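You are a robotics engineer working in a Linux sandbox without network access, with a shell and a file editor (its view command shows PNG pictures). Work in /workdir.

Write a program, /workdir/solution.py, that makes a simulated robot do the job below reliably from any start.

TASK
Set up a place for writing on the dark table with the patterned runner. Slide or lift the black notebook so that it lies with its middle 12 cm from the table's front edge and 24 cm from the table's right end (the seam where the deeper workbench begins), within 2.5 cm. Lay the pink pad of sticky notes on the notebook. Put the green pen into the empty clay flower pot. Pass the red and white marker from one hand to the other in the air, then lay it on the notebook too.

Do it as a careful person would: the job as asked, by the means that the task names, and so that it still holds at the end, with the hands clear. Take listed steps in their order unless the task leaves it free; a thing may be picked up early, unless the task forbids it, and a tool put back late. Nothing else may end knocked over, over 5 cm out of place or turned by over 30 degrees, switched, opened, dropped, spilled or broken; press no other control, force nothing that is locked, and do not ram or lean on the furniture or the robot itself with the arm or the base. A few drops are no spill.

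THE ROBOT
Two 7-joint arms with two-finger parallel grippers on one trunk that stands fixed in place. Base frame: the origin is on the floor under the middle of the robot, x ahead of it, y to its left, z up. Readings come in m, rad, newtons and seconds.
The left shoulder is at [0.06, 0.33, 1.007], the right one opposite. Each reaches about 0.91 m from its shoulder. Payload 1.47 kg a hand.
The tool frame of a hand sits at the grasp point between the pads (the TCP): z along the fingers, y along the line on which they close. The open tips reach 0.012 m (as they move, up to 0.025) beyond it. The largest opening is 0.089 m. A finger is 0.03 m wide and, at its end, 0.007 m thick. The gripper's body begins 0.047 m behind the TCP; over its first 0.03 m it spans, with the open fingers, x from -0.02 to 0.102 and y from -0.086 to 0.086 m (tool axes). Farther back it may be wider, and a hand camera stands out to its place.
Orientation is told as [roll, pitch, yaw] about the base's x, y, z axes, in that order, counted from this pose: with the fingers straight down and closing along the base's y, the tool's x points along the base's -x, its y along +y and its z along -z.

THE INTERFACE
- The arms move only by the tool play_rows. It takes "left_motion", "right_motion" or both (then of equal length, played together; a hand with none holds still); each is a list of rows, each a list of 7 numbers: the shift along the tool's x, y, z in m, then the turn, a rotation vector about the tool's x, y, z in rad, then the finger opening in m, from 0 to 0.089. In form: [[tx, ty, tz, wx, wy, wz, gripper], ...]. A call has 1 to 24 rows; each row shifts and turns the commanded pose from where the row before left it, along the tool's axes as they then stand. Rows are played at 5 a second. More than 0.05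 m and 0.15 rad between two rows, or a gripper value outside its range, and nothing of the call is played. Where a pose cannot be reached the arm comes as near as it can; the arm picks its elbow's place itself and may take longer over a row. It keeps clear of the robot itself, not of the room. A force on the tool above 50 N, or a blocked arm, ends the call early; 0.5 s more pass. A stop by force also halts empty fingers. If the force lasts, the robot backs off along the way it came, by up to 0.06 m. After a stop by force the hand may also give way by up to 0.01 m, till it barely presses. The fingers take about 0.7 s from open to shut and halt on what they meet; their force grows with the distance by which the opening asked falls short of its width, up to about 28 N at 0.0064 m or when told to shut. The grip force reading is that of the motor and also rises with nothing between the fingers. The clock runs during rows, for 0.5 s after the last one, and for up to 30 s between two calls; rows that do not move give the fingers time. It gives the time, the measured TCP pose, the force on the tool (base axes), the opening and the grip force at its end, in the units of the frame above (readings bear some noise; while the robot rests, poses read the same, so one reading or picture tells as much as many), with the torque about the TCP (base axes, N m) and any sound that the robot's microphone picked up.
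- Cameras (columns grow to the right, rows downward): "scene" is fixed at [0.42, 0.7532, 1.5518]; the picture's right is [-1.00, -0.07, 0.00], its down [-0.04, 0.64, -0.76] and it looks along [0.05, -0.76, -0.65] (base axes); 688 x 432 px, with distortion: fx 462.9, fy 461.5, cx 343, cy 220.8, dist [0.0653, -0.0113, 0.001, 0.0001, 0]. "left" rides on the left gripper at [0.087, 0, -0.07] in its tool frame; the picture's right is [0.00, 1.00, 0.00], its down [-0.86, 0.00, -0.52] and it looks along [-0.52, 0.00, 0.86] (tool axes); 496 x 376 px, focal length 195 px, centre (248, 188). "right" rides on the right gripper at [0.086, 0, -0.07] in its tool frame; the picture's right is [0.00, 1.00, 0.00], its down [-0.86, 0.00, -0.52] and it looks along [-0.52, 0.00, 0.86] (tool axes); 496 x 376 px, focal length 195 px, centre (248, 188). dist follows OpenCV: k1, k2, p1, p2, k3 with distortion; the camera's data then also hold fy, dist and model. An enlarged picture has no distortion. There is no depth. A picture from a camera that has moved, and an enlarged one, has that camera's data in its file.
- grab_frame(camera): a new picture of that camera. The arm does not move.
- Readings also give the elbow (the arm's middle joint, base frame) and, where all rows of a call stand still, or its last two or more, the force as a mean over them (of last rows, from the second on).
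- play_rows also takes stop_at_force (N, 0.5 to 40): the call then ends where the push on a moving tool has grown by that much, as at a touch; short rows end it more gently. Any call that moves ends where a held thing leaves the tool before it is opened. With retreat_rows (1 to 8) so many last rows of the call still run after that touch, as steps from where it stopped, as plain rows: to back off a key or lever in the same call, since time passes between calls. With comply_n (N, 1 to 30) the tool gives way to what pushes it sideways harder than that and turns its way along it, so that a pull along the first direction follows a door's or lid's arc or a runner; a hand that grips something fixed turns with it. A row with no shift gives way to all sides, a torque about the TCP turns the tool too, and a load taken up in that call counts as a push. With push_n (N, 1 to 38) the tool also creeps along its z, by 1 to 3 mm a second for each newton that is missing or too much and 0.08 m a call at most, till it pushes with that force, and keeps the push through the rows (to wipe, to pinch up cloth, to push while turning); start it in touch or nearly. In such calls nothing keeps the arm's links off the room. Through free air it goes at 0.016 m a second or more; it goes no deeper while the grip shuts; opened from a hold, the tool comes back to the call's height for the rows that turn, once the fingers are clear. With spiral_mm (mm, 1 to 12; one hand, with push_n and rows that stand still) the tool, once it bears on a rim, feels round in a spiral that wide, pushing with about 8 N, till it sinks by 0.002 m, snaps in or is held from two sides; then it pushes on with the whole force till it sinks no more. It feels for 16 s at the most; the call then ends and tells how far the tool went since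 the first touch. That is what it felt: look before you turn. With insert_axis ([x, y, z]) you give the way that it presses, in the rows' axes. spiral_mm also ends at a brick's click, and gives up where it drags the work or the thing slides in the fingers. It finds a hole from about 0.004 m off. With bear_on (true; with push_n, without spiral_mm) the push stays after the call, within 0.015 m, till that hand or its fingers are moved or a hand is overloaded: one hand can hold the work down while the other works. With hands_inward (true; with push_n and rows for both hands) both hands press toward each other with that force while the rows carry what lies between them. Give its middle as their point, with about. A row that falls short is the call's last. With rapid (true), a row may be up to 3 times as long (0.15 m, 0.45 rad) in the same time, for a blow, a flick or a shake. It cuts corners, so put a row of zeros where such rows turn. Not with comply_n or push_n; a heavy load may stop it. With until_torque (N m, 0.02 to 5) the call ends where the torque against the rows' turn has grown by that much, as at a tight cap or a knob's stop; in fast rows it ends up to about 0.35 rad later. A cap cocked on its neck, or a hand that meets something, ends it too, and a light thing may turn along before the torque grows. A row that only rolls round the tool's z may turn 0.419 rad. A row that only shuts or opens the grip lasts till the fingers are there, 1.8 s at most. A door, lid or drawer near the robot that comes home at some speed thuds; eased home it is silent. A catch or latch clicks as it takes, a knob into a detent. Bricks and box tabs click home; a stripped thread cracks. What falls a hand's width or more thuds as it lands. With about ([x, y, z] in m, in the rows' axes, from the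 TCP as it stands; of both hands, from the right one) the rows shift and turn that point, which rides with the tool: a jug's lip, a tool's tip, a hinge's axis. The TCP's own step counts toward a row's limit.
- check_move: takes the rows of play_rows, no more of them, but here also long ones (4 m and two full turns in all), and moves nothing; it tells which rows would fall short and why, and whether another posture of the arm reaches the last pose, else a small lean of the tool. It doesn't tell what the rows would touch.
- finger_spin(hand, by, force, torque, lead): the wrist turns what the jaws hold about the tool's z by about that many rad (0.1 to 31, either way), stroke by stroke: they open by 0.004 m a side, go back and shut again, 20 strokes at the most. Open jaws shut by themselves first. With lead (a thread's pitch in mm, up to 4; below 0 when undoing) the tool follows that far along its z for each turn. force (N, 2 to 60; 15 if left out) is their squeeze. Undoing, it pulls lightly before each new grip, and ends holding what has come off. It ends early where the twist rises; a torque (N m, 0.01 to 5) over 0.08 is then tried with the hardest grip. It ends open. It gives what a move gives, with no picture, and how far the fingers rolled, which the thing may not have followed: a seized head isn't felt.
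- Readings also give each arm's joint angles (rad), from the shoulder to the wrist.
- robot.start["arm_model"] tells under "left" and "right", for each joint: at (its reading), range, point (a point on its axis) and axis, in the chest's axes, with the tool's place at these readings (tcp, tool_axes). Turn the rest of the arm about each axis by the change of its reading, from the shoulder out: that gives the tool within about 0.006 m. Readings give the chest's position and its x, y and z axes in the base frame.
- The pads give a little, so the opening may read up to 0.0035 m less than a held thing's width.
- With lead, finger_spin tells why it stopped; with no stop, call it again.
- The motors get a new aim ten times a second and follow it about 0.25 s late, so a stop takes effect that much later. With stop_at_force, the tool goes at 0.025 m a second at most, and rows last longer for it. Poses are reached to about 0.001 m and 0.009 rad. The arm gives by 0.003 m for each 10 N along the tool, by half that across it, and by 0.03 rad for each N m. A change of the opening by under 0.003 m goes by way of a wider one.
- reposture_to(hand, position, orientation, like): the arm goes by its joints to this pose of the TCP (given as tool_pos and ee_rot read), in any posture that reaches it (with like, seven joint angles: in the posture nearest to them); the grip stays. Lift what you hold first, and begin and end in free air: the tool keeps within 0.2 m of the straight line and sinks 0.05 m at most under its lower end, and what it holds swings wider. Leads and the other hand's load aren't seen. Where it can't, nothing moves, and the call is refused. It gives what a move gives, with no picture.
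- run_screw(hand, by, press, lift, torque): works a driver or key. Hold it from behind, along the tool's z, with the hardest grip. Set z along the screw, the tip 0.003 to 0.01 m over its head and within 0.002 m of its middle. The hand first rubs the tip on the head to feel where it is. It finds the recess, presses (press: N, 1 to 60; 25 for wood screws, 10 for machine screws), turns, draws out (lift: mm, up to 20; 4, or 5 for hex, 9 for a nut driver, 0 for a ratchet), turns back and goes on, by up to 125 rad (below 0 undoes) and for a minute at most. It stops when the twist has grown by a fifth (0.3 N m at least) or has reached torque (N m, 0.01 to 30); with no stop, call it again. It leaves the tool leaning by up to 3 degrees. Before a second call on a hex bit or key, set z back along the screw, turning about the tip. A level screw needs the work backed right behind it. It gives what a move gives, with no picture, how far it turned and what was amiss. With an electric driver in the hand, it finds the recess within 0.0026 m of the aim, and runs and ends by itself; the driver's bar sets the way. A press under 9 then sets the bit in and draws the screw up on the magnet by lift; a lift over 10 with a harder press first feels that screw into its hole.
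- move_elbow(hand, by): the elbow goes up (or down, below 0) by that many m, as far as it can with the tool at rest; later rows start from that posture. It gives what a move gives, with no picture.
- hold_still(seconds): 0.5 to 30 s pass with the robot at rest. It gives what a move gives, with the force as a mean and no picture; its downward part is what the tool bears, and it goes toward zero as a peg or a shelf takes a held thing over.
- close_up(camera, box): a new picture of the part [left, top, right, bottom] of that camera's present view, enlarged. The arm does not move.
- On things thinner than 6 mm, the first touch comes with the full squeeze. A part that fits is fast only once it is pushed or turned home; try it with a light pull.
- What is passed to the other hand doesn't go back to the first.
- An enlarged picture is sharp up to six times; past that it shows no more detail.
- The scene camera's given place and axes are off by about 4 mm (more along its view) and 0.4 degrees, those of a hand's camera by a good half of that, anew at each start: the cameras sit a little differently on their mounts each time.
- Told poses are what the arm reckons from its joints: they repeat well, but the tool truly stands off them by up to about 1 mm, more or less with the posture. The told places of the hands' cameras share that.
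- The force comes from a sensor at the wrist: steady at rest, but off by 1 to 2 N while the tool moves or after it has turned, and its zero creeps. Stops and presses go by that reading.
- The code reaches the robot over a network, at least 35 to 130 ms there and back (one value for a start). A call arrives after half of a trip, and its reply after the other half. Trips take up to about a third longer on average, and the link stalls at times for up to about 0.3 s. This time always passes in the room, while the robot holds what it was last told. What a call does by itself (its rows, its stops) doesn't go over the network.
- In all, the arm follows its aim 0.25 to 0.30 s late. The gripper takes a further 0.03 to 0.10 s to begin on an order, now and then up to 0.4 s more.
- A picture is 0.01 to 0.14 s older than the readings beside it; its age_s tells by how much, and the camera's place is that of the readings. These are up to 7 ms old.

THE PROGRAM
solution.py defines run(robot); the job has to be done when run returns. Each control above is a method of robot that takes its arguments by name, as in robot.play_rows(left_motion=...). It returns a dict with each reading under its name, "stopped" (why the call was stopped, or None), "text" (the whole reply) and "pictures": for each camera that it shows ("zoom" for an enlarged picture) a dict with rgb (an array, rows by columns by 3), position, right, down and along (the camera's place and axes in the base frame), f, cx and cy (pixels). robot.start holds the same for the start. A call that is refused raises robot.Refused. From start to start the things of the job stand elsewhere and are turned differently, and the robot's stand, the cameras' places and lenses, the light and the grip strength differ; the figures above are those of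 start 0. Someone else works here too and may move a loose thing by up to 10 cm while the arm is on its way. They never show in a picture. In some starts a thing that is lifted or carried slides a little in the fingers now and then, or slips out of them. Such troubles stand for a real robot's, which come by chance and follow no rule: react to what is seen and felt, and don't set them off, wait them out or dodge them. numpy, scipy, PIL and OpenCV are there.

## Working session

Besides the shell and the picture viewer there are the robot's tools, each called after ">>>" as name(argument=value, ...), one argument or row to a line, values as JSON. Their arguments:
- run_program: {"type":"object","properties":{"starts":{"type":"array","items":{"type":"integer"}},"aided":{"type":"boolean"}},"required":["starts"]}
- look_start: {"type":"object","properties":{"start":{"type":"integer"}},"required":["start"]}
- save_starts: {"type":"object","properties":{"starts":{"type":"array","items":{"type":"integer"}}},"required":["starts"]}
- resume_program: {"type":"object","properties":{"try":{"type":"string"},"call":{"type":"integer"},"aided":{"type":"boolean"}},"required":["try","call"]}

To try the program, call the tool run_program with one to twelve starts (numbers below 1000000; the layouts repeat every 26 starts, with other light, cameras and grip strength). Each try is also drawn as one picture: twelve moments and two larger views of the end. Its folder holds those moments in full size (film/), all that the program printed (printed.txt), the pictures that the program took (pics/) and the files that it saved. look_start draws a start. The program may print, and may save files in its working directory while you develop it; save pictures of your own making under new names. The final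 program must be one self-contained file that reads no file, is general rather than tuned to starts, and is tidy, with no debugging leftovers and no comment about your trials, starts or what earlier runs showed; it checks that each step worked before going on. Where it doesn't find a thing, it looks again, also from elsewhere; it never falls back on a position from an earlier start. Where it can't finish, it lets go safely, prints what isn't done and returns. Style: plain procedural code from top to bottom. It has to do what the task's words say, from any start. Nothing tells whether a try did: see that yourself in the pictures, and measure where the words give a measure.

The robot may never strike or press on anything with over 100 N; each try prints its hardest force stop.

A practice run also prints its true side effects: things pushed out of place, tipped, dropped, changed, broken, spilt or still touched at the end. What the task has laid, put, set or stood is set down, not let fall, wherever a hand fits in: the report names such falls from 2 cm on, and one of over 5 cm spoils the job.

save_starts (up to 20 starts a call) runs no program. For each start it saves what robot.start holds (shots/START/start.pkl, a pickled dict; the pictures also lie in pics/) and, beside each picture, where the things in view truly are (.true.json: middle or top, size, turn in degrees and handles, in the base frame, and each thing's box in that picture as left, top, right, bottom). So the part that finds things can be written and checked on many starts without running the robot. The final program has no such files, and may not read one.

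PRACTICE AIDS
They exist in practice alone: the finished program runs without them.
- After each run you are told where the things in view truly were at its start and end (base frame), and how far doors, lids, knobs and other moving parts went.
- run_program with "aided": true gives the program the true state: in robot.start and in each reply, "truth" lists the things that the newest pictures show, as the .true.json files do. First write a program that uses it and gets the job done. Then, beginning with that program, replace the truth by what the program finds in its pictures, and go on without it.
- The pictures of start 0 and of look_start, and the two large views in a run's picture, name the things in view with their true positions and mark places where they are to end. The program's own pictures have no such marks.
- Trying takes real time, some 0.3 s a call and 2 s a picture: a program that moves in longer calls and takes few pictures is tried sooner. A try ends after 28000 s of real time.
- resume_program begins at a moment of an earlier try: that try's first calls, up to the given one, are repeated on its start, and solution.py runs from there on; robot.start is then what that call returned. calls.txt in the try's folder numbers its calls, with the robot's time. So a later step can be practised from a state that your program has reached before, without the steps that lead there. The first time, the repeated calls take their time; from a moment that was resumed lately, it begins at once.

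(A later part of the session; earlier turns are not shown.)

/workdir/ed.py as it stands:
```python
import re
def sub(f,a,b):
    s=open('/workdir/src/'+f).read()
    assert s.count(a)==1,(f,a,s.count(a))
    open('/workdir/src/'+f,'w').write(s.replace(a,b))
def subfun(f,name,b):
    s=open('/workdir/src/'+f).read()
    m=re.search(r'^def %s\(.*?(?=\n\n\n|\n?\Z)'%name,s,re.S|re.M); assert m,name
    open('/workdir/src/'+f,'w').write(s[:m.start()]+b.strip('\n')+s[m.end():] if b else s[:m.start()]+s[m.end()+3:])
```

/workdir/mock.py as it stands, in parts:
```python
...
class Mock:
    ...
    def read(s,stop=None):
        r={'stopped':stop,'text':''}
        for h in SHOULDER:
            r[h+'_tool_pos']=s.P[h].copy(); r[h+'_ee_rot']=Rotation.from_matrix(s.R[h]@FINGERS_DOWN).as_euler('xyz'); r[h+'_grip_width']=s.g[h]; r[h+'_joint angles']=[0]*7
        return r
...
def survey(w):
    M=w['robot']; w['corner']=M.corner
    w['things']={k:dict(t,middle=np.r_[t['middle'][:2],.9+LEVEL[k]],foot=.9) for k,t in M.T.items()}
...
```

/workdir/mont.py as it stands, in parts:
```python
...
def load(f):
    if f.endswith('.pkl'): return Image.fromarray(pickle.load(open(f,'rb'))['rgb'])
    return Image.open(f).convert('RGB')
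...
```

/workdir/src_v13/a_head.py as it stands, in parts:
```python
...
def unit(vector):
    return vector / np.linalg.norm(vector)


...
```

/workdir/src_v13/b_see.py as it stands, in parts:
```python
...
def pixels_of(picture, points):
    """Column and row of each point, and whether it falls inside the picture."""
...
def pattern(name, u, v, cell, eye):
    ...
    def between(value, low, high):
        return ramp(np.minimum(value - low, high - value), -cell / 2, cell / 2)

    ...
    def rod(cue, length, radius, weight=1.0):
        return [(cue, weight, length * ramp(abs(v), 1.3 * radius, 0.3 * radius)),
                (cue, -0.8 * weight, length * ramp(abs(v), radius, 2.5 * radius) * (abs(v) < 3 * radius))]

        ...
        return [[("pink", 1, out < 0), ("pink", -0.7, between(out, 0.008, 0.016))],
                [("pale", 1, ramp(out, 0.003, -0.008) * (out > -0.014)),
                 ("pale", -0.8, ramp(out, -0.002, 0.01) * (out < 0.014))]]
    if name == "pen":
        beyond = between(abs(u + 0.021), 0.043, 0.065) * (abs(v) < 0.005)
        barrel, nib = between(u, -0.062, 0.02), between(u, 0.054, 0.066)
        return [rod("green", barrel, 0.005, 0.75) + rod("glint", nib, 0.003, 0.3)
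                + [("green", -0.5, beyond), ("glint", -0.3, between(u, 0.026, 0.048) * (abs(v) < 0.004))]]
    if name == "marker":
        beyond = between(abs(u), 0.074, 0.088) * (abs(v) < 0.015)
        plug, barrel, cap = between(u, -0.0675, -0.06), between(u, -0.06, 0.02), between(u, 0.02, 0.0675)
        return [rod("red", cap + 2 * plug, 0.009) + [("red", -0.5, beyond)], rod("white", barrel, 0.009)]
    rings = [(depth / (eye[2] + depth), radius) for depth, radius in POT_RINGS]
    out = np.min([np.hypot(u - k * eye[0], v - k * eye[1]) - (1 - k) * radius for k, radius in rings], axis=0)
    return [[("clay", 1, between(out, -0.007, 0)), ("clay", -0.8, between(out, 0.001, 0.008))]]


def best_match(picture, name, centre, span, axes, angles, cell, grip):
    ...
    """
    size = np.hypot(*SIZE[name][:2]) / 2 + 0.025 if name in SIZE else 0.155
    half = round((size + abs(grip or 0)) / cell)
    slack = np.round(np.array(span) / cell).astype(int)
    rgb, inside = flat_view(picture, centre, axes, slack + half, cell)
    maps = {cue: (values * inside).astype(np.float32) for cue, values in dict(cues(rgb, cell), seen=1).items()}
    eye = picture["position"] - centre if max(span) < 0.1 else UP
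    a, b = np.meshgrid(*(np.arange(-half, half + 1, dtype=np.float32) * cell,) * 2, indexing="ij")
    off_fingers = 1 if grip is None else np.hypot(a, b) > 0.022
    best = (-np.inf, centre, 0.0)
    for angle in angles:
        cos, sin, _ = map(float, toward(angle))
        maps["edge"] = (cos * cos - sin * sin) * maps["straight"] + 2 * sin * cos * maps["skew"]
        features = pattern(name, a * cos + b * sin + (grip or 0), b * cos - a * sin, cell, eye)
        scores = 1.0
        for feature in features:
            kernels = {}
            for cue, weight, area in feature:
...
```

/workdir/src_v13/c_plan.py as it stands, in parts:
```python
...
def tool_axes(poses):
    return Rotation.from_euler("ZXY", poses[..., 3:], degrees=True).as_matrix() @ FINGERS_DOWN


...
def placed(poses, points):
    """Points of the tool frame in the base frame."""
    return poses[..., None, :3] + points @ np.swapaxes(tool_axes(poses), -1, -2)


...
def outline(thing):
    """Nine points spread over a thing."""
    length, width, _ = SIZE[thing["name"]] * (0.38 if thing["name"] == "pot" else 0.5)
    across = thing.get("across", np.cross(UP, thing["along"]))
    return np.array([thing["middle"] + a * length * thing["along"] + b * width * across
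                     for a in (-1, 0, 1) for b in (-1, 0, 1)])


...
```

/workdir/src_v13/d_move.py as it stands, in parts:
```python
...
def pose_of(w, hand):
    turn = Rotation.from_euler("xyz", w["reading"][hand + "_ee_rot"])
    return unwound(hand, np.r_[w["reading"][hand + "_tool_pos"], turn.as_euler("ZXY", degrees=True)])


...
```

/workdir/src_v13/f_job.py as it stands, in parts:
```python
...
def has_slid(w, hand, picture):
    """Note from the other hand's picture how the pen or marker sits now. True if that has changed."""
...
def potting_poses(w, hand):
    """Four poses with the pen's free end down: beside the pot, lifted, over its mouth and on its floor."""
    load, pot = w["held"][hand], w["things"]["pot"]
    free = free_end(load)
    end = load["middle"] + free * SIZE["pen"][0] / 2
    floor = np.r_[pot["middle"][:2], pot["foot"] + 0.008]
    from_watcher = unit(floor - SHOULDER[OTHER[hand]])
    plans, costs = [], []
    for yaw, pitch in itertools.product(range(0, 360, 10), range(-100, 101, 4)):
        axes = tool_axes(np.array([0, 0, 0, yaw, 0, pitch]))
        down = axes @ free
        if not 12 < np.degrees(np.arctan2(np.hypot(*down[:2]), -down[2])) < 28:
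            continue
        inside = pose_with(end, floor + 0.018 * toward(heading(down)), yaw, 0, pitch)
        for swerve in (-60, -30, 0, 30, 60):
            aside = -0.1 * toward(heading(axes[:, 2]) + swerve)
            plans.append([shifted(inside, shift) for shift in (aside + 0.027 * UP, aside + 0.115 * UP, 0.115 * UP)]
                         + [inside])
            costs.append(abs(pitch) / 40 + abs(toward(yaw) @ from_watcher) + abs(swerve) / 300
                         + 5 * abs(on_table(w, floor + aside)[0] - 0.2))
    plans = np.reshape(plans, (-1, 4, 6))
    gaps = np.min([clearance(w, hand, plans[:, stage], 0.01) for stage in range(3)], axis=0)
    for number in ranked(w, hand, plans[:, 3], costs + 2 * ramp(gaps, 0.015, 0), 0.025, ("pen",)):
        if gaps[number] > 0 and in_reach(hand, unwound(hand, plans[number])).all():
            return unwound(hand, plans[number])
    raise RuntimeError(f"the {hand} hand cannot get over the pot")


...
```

```bash
cd /workdir && cat > t15.py <<'EOF'
# the watcher's measurement of the held pen against the truth
import sys,pickle,glob,re
exec(''.join(open('src/'+f).read() for f in('a_head.py','b_see.py','c_plan.py','d_move.py','e_look.py','f_job.py')))
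_loc=locate; S={}
def locate(*a,**k):
    S['r']=_loc(*a,**k); return S['r']
name=sys.argv[1]; ims=[]
for d in sys.argv[2:]:
    for n in re.findall(r'has_slid +\w+ pic(\d+)',open(d+'/log.txt').read()):
        p=pickle.load(open(d+'/p%03d.pkl'%int(n),'rb'))
        hand=[h for h,l in p['held'].items() if l][0]; load=p['held'][hand]
        if load['name']!=name: continue
        w={'reading':p['reading'],'held':dict(p['held'])}; P=pose_of(w,hand); A=tool_axes(P)
        true=(np.array(p['truth']['pen' if name=='pen' else 'marker pen']['centre'])-P[:3])@A
        try: r=has_slid(w,hand,p)
        except Exception as e: print(d,'none'); continue
        print(d[5:],n,r,'true slide',np.round((true-load['middle'])*1000)[[0,2]],'err',np.round((w['held'][hand]['middle']-true)*1000)[[0,2]],round(S['r']['score'],2))
        im=cv2.resize(p['rgb'],None,fx=3,fy=3,interpolation=cv2.INTER_CUBIC)
        for L,col in((load,(255,255,0)),(w['held'][hand],(255,0,255))):
            c,r_,_=pixels_of(p,placed(P,outline(L)[[1,4,7]]))
            for a,b in zip(c,r_): cv2.circle(im,(int(a*3+1),int(b*3+1)),2,col,-1)
        ims.append(cv2.getRectSubPix(im,(300,300),(float(c[1]*3),float(r_[1]*3))))
ims=ims[:8]; ims+=[ims[0]*0]*(-len(ims)%4)
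cv2.imwrite('/tmp/t15.png',np.vstack([np.hstack(ims[i:i+4]) for i in range(0,len(ims),4)])[...,::-1])
EOF
python3 t15.py pen runs/013_start102 runs/013_start100 runs/013_start10[13-9] runs/013_start11? runs/012*
```

```text
013_start102 34 True true slide [ 1. -2.] err [-9. -4.] 0.74
013_start102 35 True true slide [8. 4.] err [-5. -2.] 0.68
013_start100 36 False true slide [ 1. -0.] err [-6. -1.] 0.69
013_start101 19 False true slide [3. 0.] err [-7.  2.] 0.68
013_start103 22 False true slide [1. 0.] err [-3.  1.] 0.71
013_start104 21 False true slide [-0. -0.] err [-2.  1.] 0.7
013_start105 21 False true slide [ 3. -4.] err [-10.   2.] 0.67
013_start106 21 False true slide [ 2. -2.] err [-1. -1.] 0.66
013_start107 22 False true slide [2. 0.] err [-3. -1.] 0.66
013_start108 21 False true slide [6. 0.] err [-4.  0.] 0.94
013_start109 21 False true slide [ 4. -0.] err [-1.  2.] 0.89
013_start110 24 False true slide [ 4. -0.] err [-3. -1.] 0.68
013_start111 25 False true slide [2. 0.] err [-4. -2.] 0.66
012_start11 25 False true slide [ 3. -4.] err [-5.  1.] 0.66
012_start13 36 False true slide [ 1. -3.] err [-3.  1.] 0.65
012_start16 21 False true slide [1. 0.] err [6. 1.] 0.69
012_start2 21 False true slide [ 5. -0.] err [-2.  0.] 0.65
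012_start23 21 False true slide [ 3. -1.] err [-3.  0.] 0.87
012_start24 21 False true slide [1. 0.] err [-3.  1.] 0.64
012_start25 26 False true slide [ 6. -1.] err [-11.  -1.] 0.63
012_start3 19 False true slide [ 2. -0.] err [-2. -1.] 0.66
012_start5 22 False true slide [ 2. -0.] err [-7. -0.] 0.88
012_start6 21 False true slide [ 1. -0.] err [-2.  2.] 0.71
```

View /tmp/t15.png

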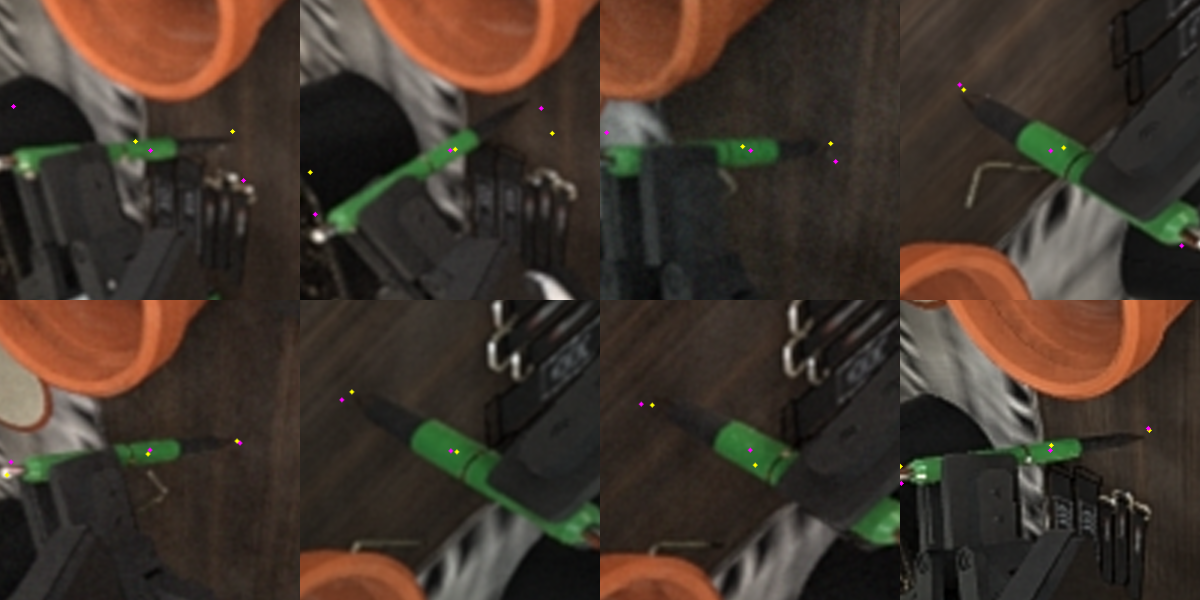

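```bash
cd /workdir && cat > /tmp/e4.py <<'EOF'
import sys; sys.path.insert(0,'/workdir')
from ed import *
sub('b_see.py','''    off_fingers = 1 if grip is None else np.hypot(a, b) > 0.022
''','''    off_fingers = np.hypot(a, b) > 0.022 if name == "marker" and grip is not None else 1
    if grip is not None:
        maps["glint"][:] = 0  # anything may glint behind a held pen
''')
sub('f_job.py','range(-100, 101, 4)','range(-76, 77, 4)')
EOF
python3 /tmp/e4.py; python3 t15.py pen runs/013_start102 runs/013_start100 runs/013_start10[13-9] runs/013_start11? runs/012* | cut -c10-
cat > fk.py <<'EOF'
# least height of the forearm's axis over the table, from the logged joint angles
import sys,re,json,pickle,numpy as np
from scipy.spatial.transform import Rotation as R
st=pickle.load(open('shots/0/start.pkl','rb')); M=st['arm_model']; C=np.array([0,0,1.007])
def fk(h,q):
    m=M[h]; J=m['joints']; P=[np.array(j['point'],float) for j in J]+[np.array(m['tcp'],float)]; A=[np.array(j['axis'],float) for j in J]
    for i,j in enumerate(J):
        r=R.from_rotvec(A[i]*(q[i]-j['at']))
        for k in range(i+1,8): P[k]=P[i]+r.apply(P[k]-P[i])
        for k in range(i+1,7): A[k]=r.apply(A[k])
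    return np.array(P)+C
if __name__=='__main__':
  for d in sys.argv[1:]:
    best=(9,)
    for i,l in enumerate(open(d+'/log.txt'),1):
        m=re.search(r'#\d+ t [\d.]+ (\[.*?\]).* q (\[.*?\])',l)
        if not m: continue
        p,q=json.loads(m.group(1)),json.loads(m.group(2))
        P=min((fk(h,q) for h in('left','right')),key=lambda P:np.linalg.norm(P[7]-p))
        z=min(P[3,2],P[5,2])
        if z<best[0]: best=(round(z,3),i,np.round(P[3],2).tolist(),np.round(P[5],2).tolist(),q)
    print(d[5:],*best)
EOF
python3 fk.py runs/012* runs/013* | sed 's/, /,/g'
```

```text
102 34 False true slide [ 1. -2.] err [-5. -3.] 0.5
102 35 True true slide [8. 4.] err [-5. -3.] 0.61
100 36 True true slide [ 1. -0.] err [-15.  -3.] 0.42
101 19 False true slide [3. 0.] err [-5.  2.] 0.41
103 22 False true slide [1. 0.] err [-3.  1.] 0.46
104 21 False true slide [-0. -0.] err [-3.  1.] 0.51
105 21 False true slide [ 3. -4.] err [-6.  1.] 0.37
106 21 False true slide [ 2. -2.] err [-0. -1.] 0.45
107 22 False true slide [2. 0.] err [-4. -1.] 0.5
108 21 False true slide [6. 0.] err [-5. -0.] 0.63
109 21 False true slide [ 4. -0.] err [-4.  1.] 0.67
110 24 False true slide [ 4. -0.] err [-1. -1.] 0.41
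111 25 False true slide [2. 0.] err [-5. -2.] 0.41
11 25 False true slide [ 3. -4.] err [-2.  2.] 0.38
13 36 False true slide [ 1. -3.] err [-3.  0.] 0.37
16 21 False true slide [1. 0.] err [5. 1.] 0.42
2 21 False true slide [ 5. -0.] err [-2.  0.] 0.52
23 21 False true slide [ 3. -1.] err [-4. -0.] 0.39
24 21 False true slide [1. 0.] err [-3.  1.] 0.48
25 26 False true slide [ 6. -1.] err [-7. -0.] 0.49
3 19 False true slide [ 2. -0.] err [-2. -1.] 0.49
5 22 False true slide [ 2. -0.] err [-2. -0.] 0.69
6 21 False true slide [ 1. -0.] err [-2.  2.] 0.42Traceback (most recent call last):
  File "/workdir/fk.py", line 19, in <module>
    P=min((fk(h,q) for h in('left','right')),key=lambda P:np.linalg.norm(P[7]-p))
  File "/workdir/fk.py", line 19, in <genexpr>
    P=min((fk(h,q) for h in('left','right')),key=lambda P:np.linalg.norm(P[7]-p))
           ~~^^^^^
  File "/workdir/fk.py", line 6, in fk
    m=M[h]; J=m['joints']; P=[np.array(j['point'],float) for j in J]+[np.array(m['tcp'],float)]; A=[np.array(j['axis'],float) for j in J]
              ~^^^^^^^^^^
KeyError: 'joints'
```

View /tmp/t15.png

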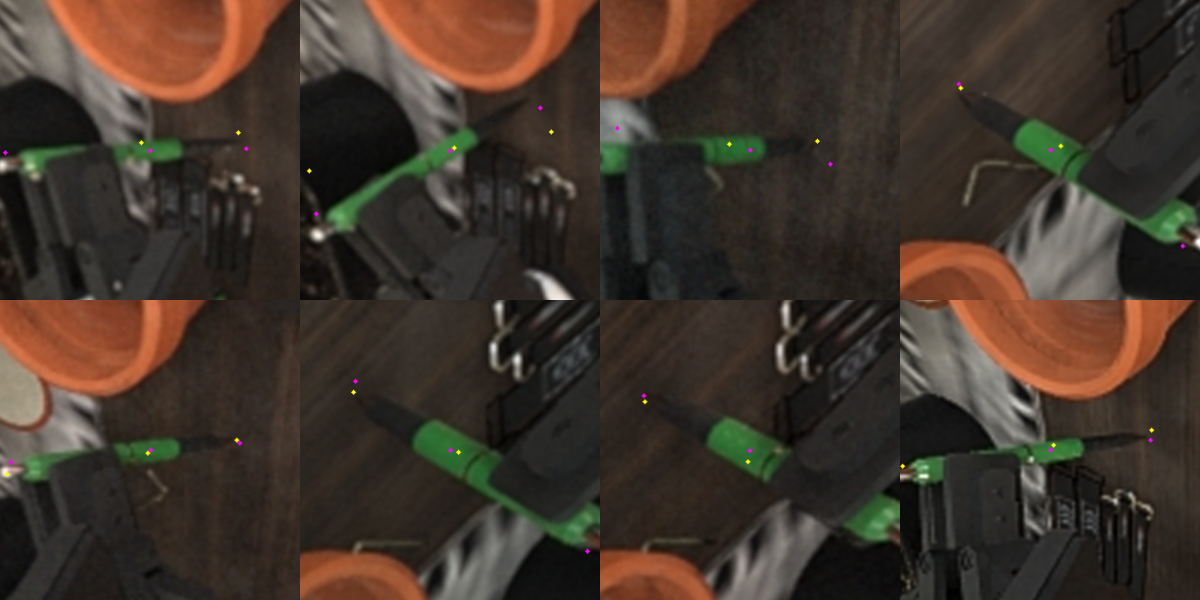

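```bash
cd /workdir && cat > /tmp/e5.py <<'EOF'
import sys; sys.path.insert(0,'/workdir')
from ed import *
sub('b_see.py','''    if grip is not None:
        maps["glint"][:] = 0  # anything may glint behind a held pen
''','')
sub('b_see.py','''    off_fingers = np.hypot(a, b) > 0.022 if name == "marker" and grip is not None else 1
''','''    if grip is not None:
        name = "held " + name
    off_fingers = np.hypot(a, b) > 0.022 if name == "held marker" else 1
''')
sub('b_see.py','''    if name == "marker":
''','''    if name == "held pen":  # only its barrel counts, since anything may glint behind its nib
        return [rod("green", between(u, -0.067, 0.02), 0.006)]
    if name in ("marker", "held marker"):
''')
EOF
python3 /tmp/e5.py; python3 t15.py pen runs/013_start102 runs/013_start100 runs/013_start10[13-9] runs/013_start11? runs/012* | cut -c10- | sed 's/true slide//' | paste - - 
python3 -c "
import pickle
m=pickle.load(open('shots/0/start.pkl','rb'))['arm_model']; print(m.keys(), str(m['left'])[:500], m['left'].keys())"
```

```text
102 34 False  [ 1. -2.] err [-7. -3.] 0.68	102 35 True  [8. 4.] err [-8. -4.] 0.79
100 36 False  [ 1. -0.] err [-4. -1.] 0.61	101 19 False  [3. 0.] err [-6.  2.] 0.59
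103 22 False  [1. 0.] err [-5.  1.] 0.62	104 21 False  [-0. -0.] err [-5.  1.] 0.68
105 21 False  [ 3. -4.] err [-9.  1.] 0.55	106 21 False  [ 2. -2.] err [-2. -1.] 0.61
107 22 False  [2. 0.] err [-6. -1.] 0.67	108 21 False  [6. 0.] err [ 0. -1.] 0.73
109 21 False  [ 4. -0.] err [-1.  3.] 0.8	110 24 False  [ 4. -0.] err [-3. -1.] 0.58
111 25 False  [2. 0.] err [-6. -2.] 0.59	11 25 False  [ 3. -4.] err [-5.  1.] 0.55
13 36 False  [ 1. -3.] err [-4.  1.] 0.55	16 21 False  [1. 0.] err [7. 1.] 0.59
2 21 False  [ 5. -0.] err [-4.  0.] 0.71	23 21 False  [ 3. -1.] err [-5. -1.] 0.57
24 21 False  [1. 0.] err [-4.  1.] 0.65	25 26 False  [ 6. -1.] err [-9. -0.] 0.66
3 19 False  [ 2. -0.] err [-4. -1.] 0.66	5 22 False  [ 2. -0.] err [ 1. -0.] 0.82
6 21 False  [ 1. -0.] err [-4.  2.] 0.57	
dict_keys(['left', 'right']) {'at': [1.17216, -0.45466, -0.44523, 1.68704, -0.19862, 1.86488, -2.43247], 'range': [[-3.05433, 3.05433], [-2.02458, 2.05949], [-3.05433, 3.05433], [-0.05236, 3.15905], [-3.05433, 3.05433], [-1.65806, 3.10669], [-3.05433, 3.05433]], 'point': [[0.06, 0.33, 0.0], [0.06, 0.33, 0.0], [0.01, 0.4486, 0.2632], [0.0474, 0.4181, 0.284], [0.2896, 0.2307, 0.4559], [0.2896, 0.2307, 0.4559], [0.3472, 0.1812, 0.3589]], 'axis': [[0.0, 0.0, -1.0], [0.9216, 0.3882, 0.0], [0.1705, -0.4047, -0.8984], [0.6815, 0.7 dict_keys(['at', 'range', 'point', 'axis', 'slides', 'tcp', 'tool_axes'])
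```

View /tmp/t15.png

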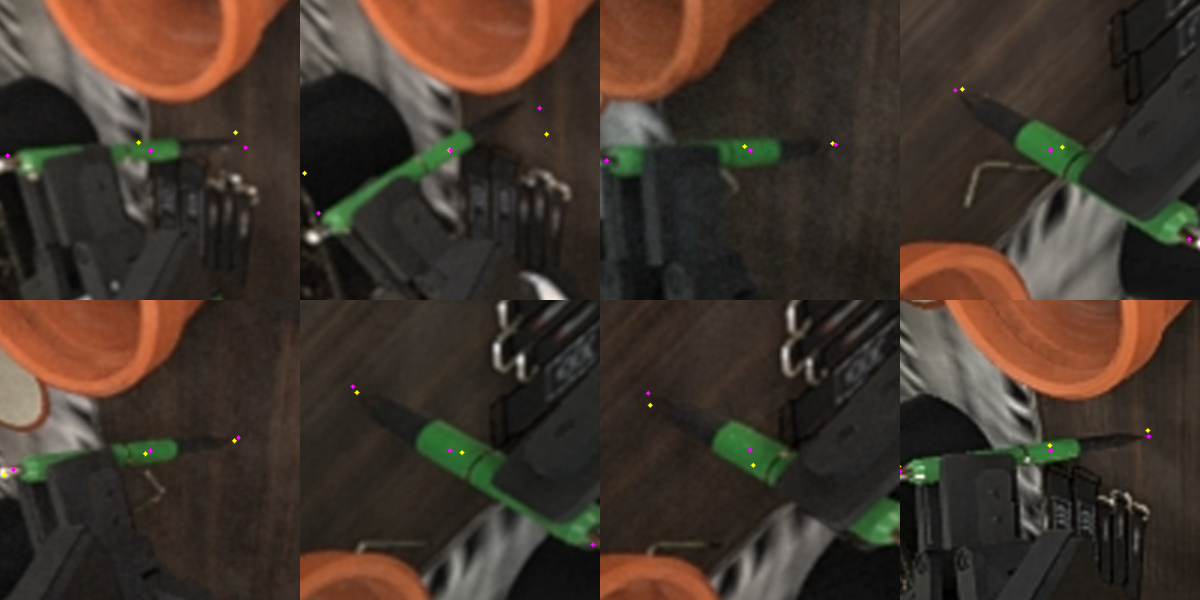

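```bash
cd /workdir && sed -i 's/between(u, -0.067, 0.02), 0.006/between(u, -0.064, 0.023), 0.006/' src/b_see.py && python3 - <<'EOF'
s=open('fk.py').read()
s=s.replace("J=m['joints'];","J=[dict(point=a,axis=b,at=c) for a,b,c in zip(m['point'],m['axis'],m['at'])];")
open('fk.py','w').write(s)
EOF
python3 fk.py runs/012* runs/013* | sed 's/, /,/g' | cut -c10- | sort -k2 | head -14
```

```text
102 0.947 611 [0.26,0.54,0.95] [0.54,0.33,1.0] [-1.0,1.8,1.7,1.9,-0.4,0.2,-1.3]
101 1.059 364 [0.31,0.44,1.13] [0.56,0.2,1.06] [-0.6,1.1,1.3,1.7,0.1,0.0,-1.2]
23 1.06 407 [0.31,-0.41,1.15] [0.55,-0.17,1.06] [-0.5,1.0,1.2,1.7,0.0,0.1,-1.1]
24 1.061 403 [0.3,0.47,1.1] [0.57,0.24,1.06] [-0.7,1.2,1.4,1.7,-0.2,0.1,-1.0]
11 1.069 481 [0.34,0.34,1.12] [0.6,0.11,1.07] [-0.2,1.1,1.1,1.3,0.2,0.3,-1.2]
108 1.078 415 [0.3,0.46,1.13] [0.54,0.21,1.08] [-0.7,1.1,1.4,1.8,-0.8,0.2,-0.5]
5 1.102 578 [0.2,0.08,1.1] [0.45,-0.15,1.18] [-1.9,-1.2,1.8,0.7,1.3,1.5,0.8]
107 1.103 407 [0.29,-0.42,1.18] [0.52,-0.18,1.1] [-0.6,0.9,1.3,1.8,1.1,0.0,-2.0]
106 1.115 650 [0.25,0.15,1.15] [0.49,-0.11,1.12] [0.7,0.9,0.2,1.0,-0.0,1.0,1.1]
109 1.116 409 [0.27,0.35,1.21] [0.52,0.12,1.12] [-0.3,0.7,1.0,1.7,0.8,0.1,-1.5]
6 1.118 399 [0.22,0.29,1.26] [0.53,0.23,1.12] [0.3,0.4,-0.1,1.8,1.6,0.8,-2.0]
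110 1.121 439 [0.21,0.28,1.26] [0.53,0.22,1.12] [0.4,0.4,-0.2,1.8,1.6,0.8,-2.0]
16 1.123 411 [0.26,0.29,1.22] [0.58,0.16,1.12] [0.1,0.6,0.3,1.5,1.4,0.7,1.2]
13 1.123 795 [0.29,0.19,1.12] [0.57,-0.03,1.13] [0.5,1.0,0.3,0.8,0.0,1.0,0.9]
```

```bash
cd /workdir && sed -i 's/range(-76, 77, 4)/range(-80, 81, 4)/' src/f_job.py && ./build.sh && export OMP_NUM_THREADS=1 OPENBLAS_NUM_THREADS=1; cat > /tmp/m2.py <<'EOF'
import sys; sys.path.insert(0,'/workdir')
import mock as m, numpy as np, scipy
print(scipy.__version__)
M=m.Mock(0,np.random.default_rng(0))
w={"robot":M,"reading":M.start,"held":{"left":{"name":"pen","middle":np.array([-.03,0,0.0]),"along":m.unit(np.array([-1,0,-.7])),"across":m.Y},"right":None},"opening":{"left":0,"right":.089},"table axes":np.eye(3),"pen in pot":False}
m.survey(w)
try: print(m.potting_poses(w,'left'))
except Exception as e: print(repr(e))
EOF
python3 /tmp/m2.py; time python3 mock.py 'list(range(0,60))+[1012]' 2>&1 | cut -c1-330
```

```text
1456 solution.py
1.16.1
RuntimeError('the left hand cannot get over the pot')
38 770/0,23,48 pad@0.29,0.53 drag +lpad(166,0,21) -lpad(180,0,21) +lpen(300,0,0) sag -lpen(119,0,48) +rmar(167,0,0) +lmar(179,49,0) -rmar(180,-50,0) -lmar(15,-20,0) lay the pad : the pad could not be gripped where it lay
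1012 1117/0,39,29 marker@0.33,0.22 +lpad(270,0,-6) -lpad(270,0,-6) +lpen(252,0,6) slip0.17@0.31,0.49 drag +lpen(174,4,28) sag -lpen(180,0,28) +lpen(179,0,7) -lpen(120,0,72) +rmar(78,-15,-7) put the pen : the pen could not be gripped where it lay put the pen : the left hand cannot get over the pot
real	1m53.985s
user	3m42.763s
sys	0m0.372s
```

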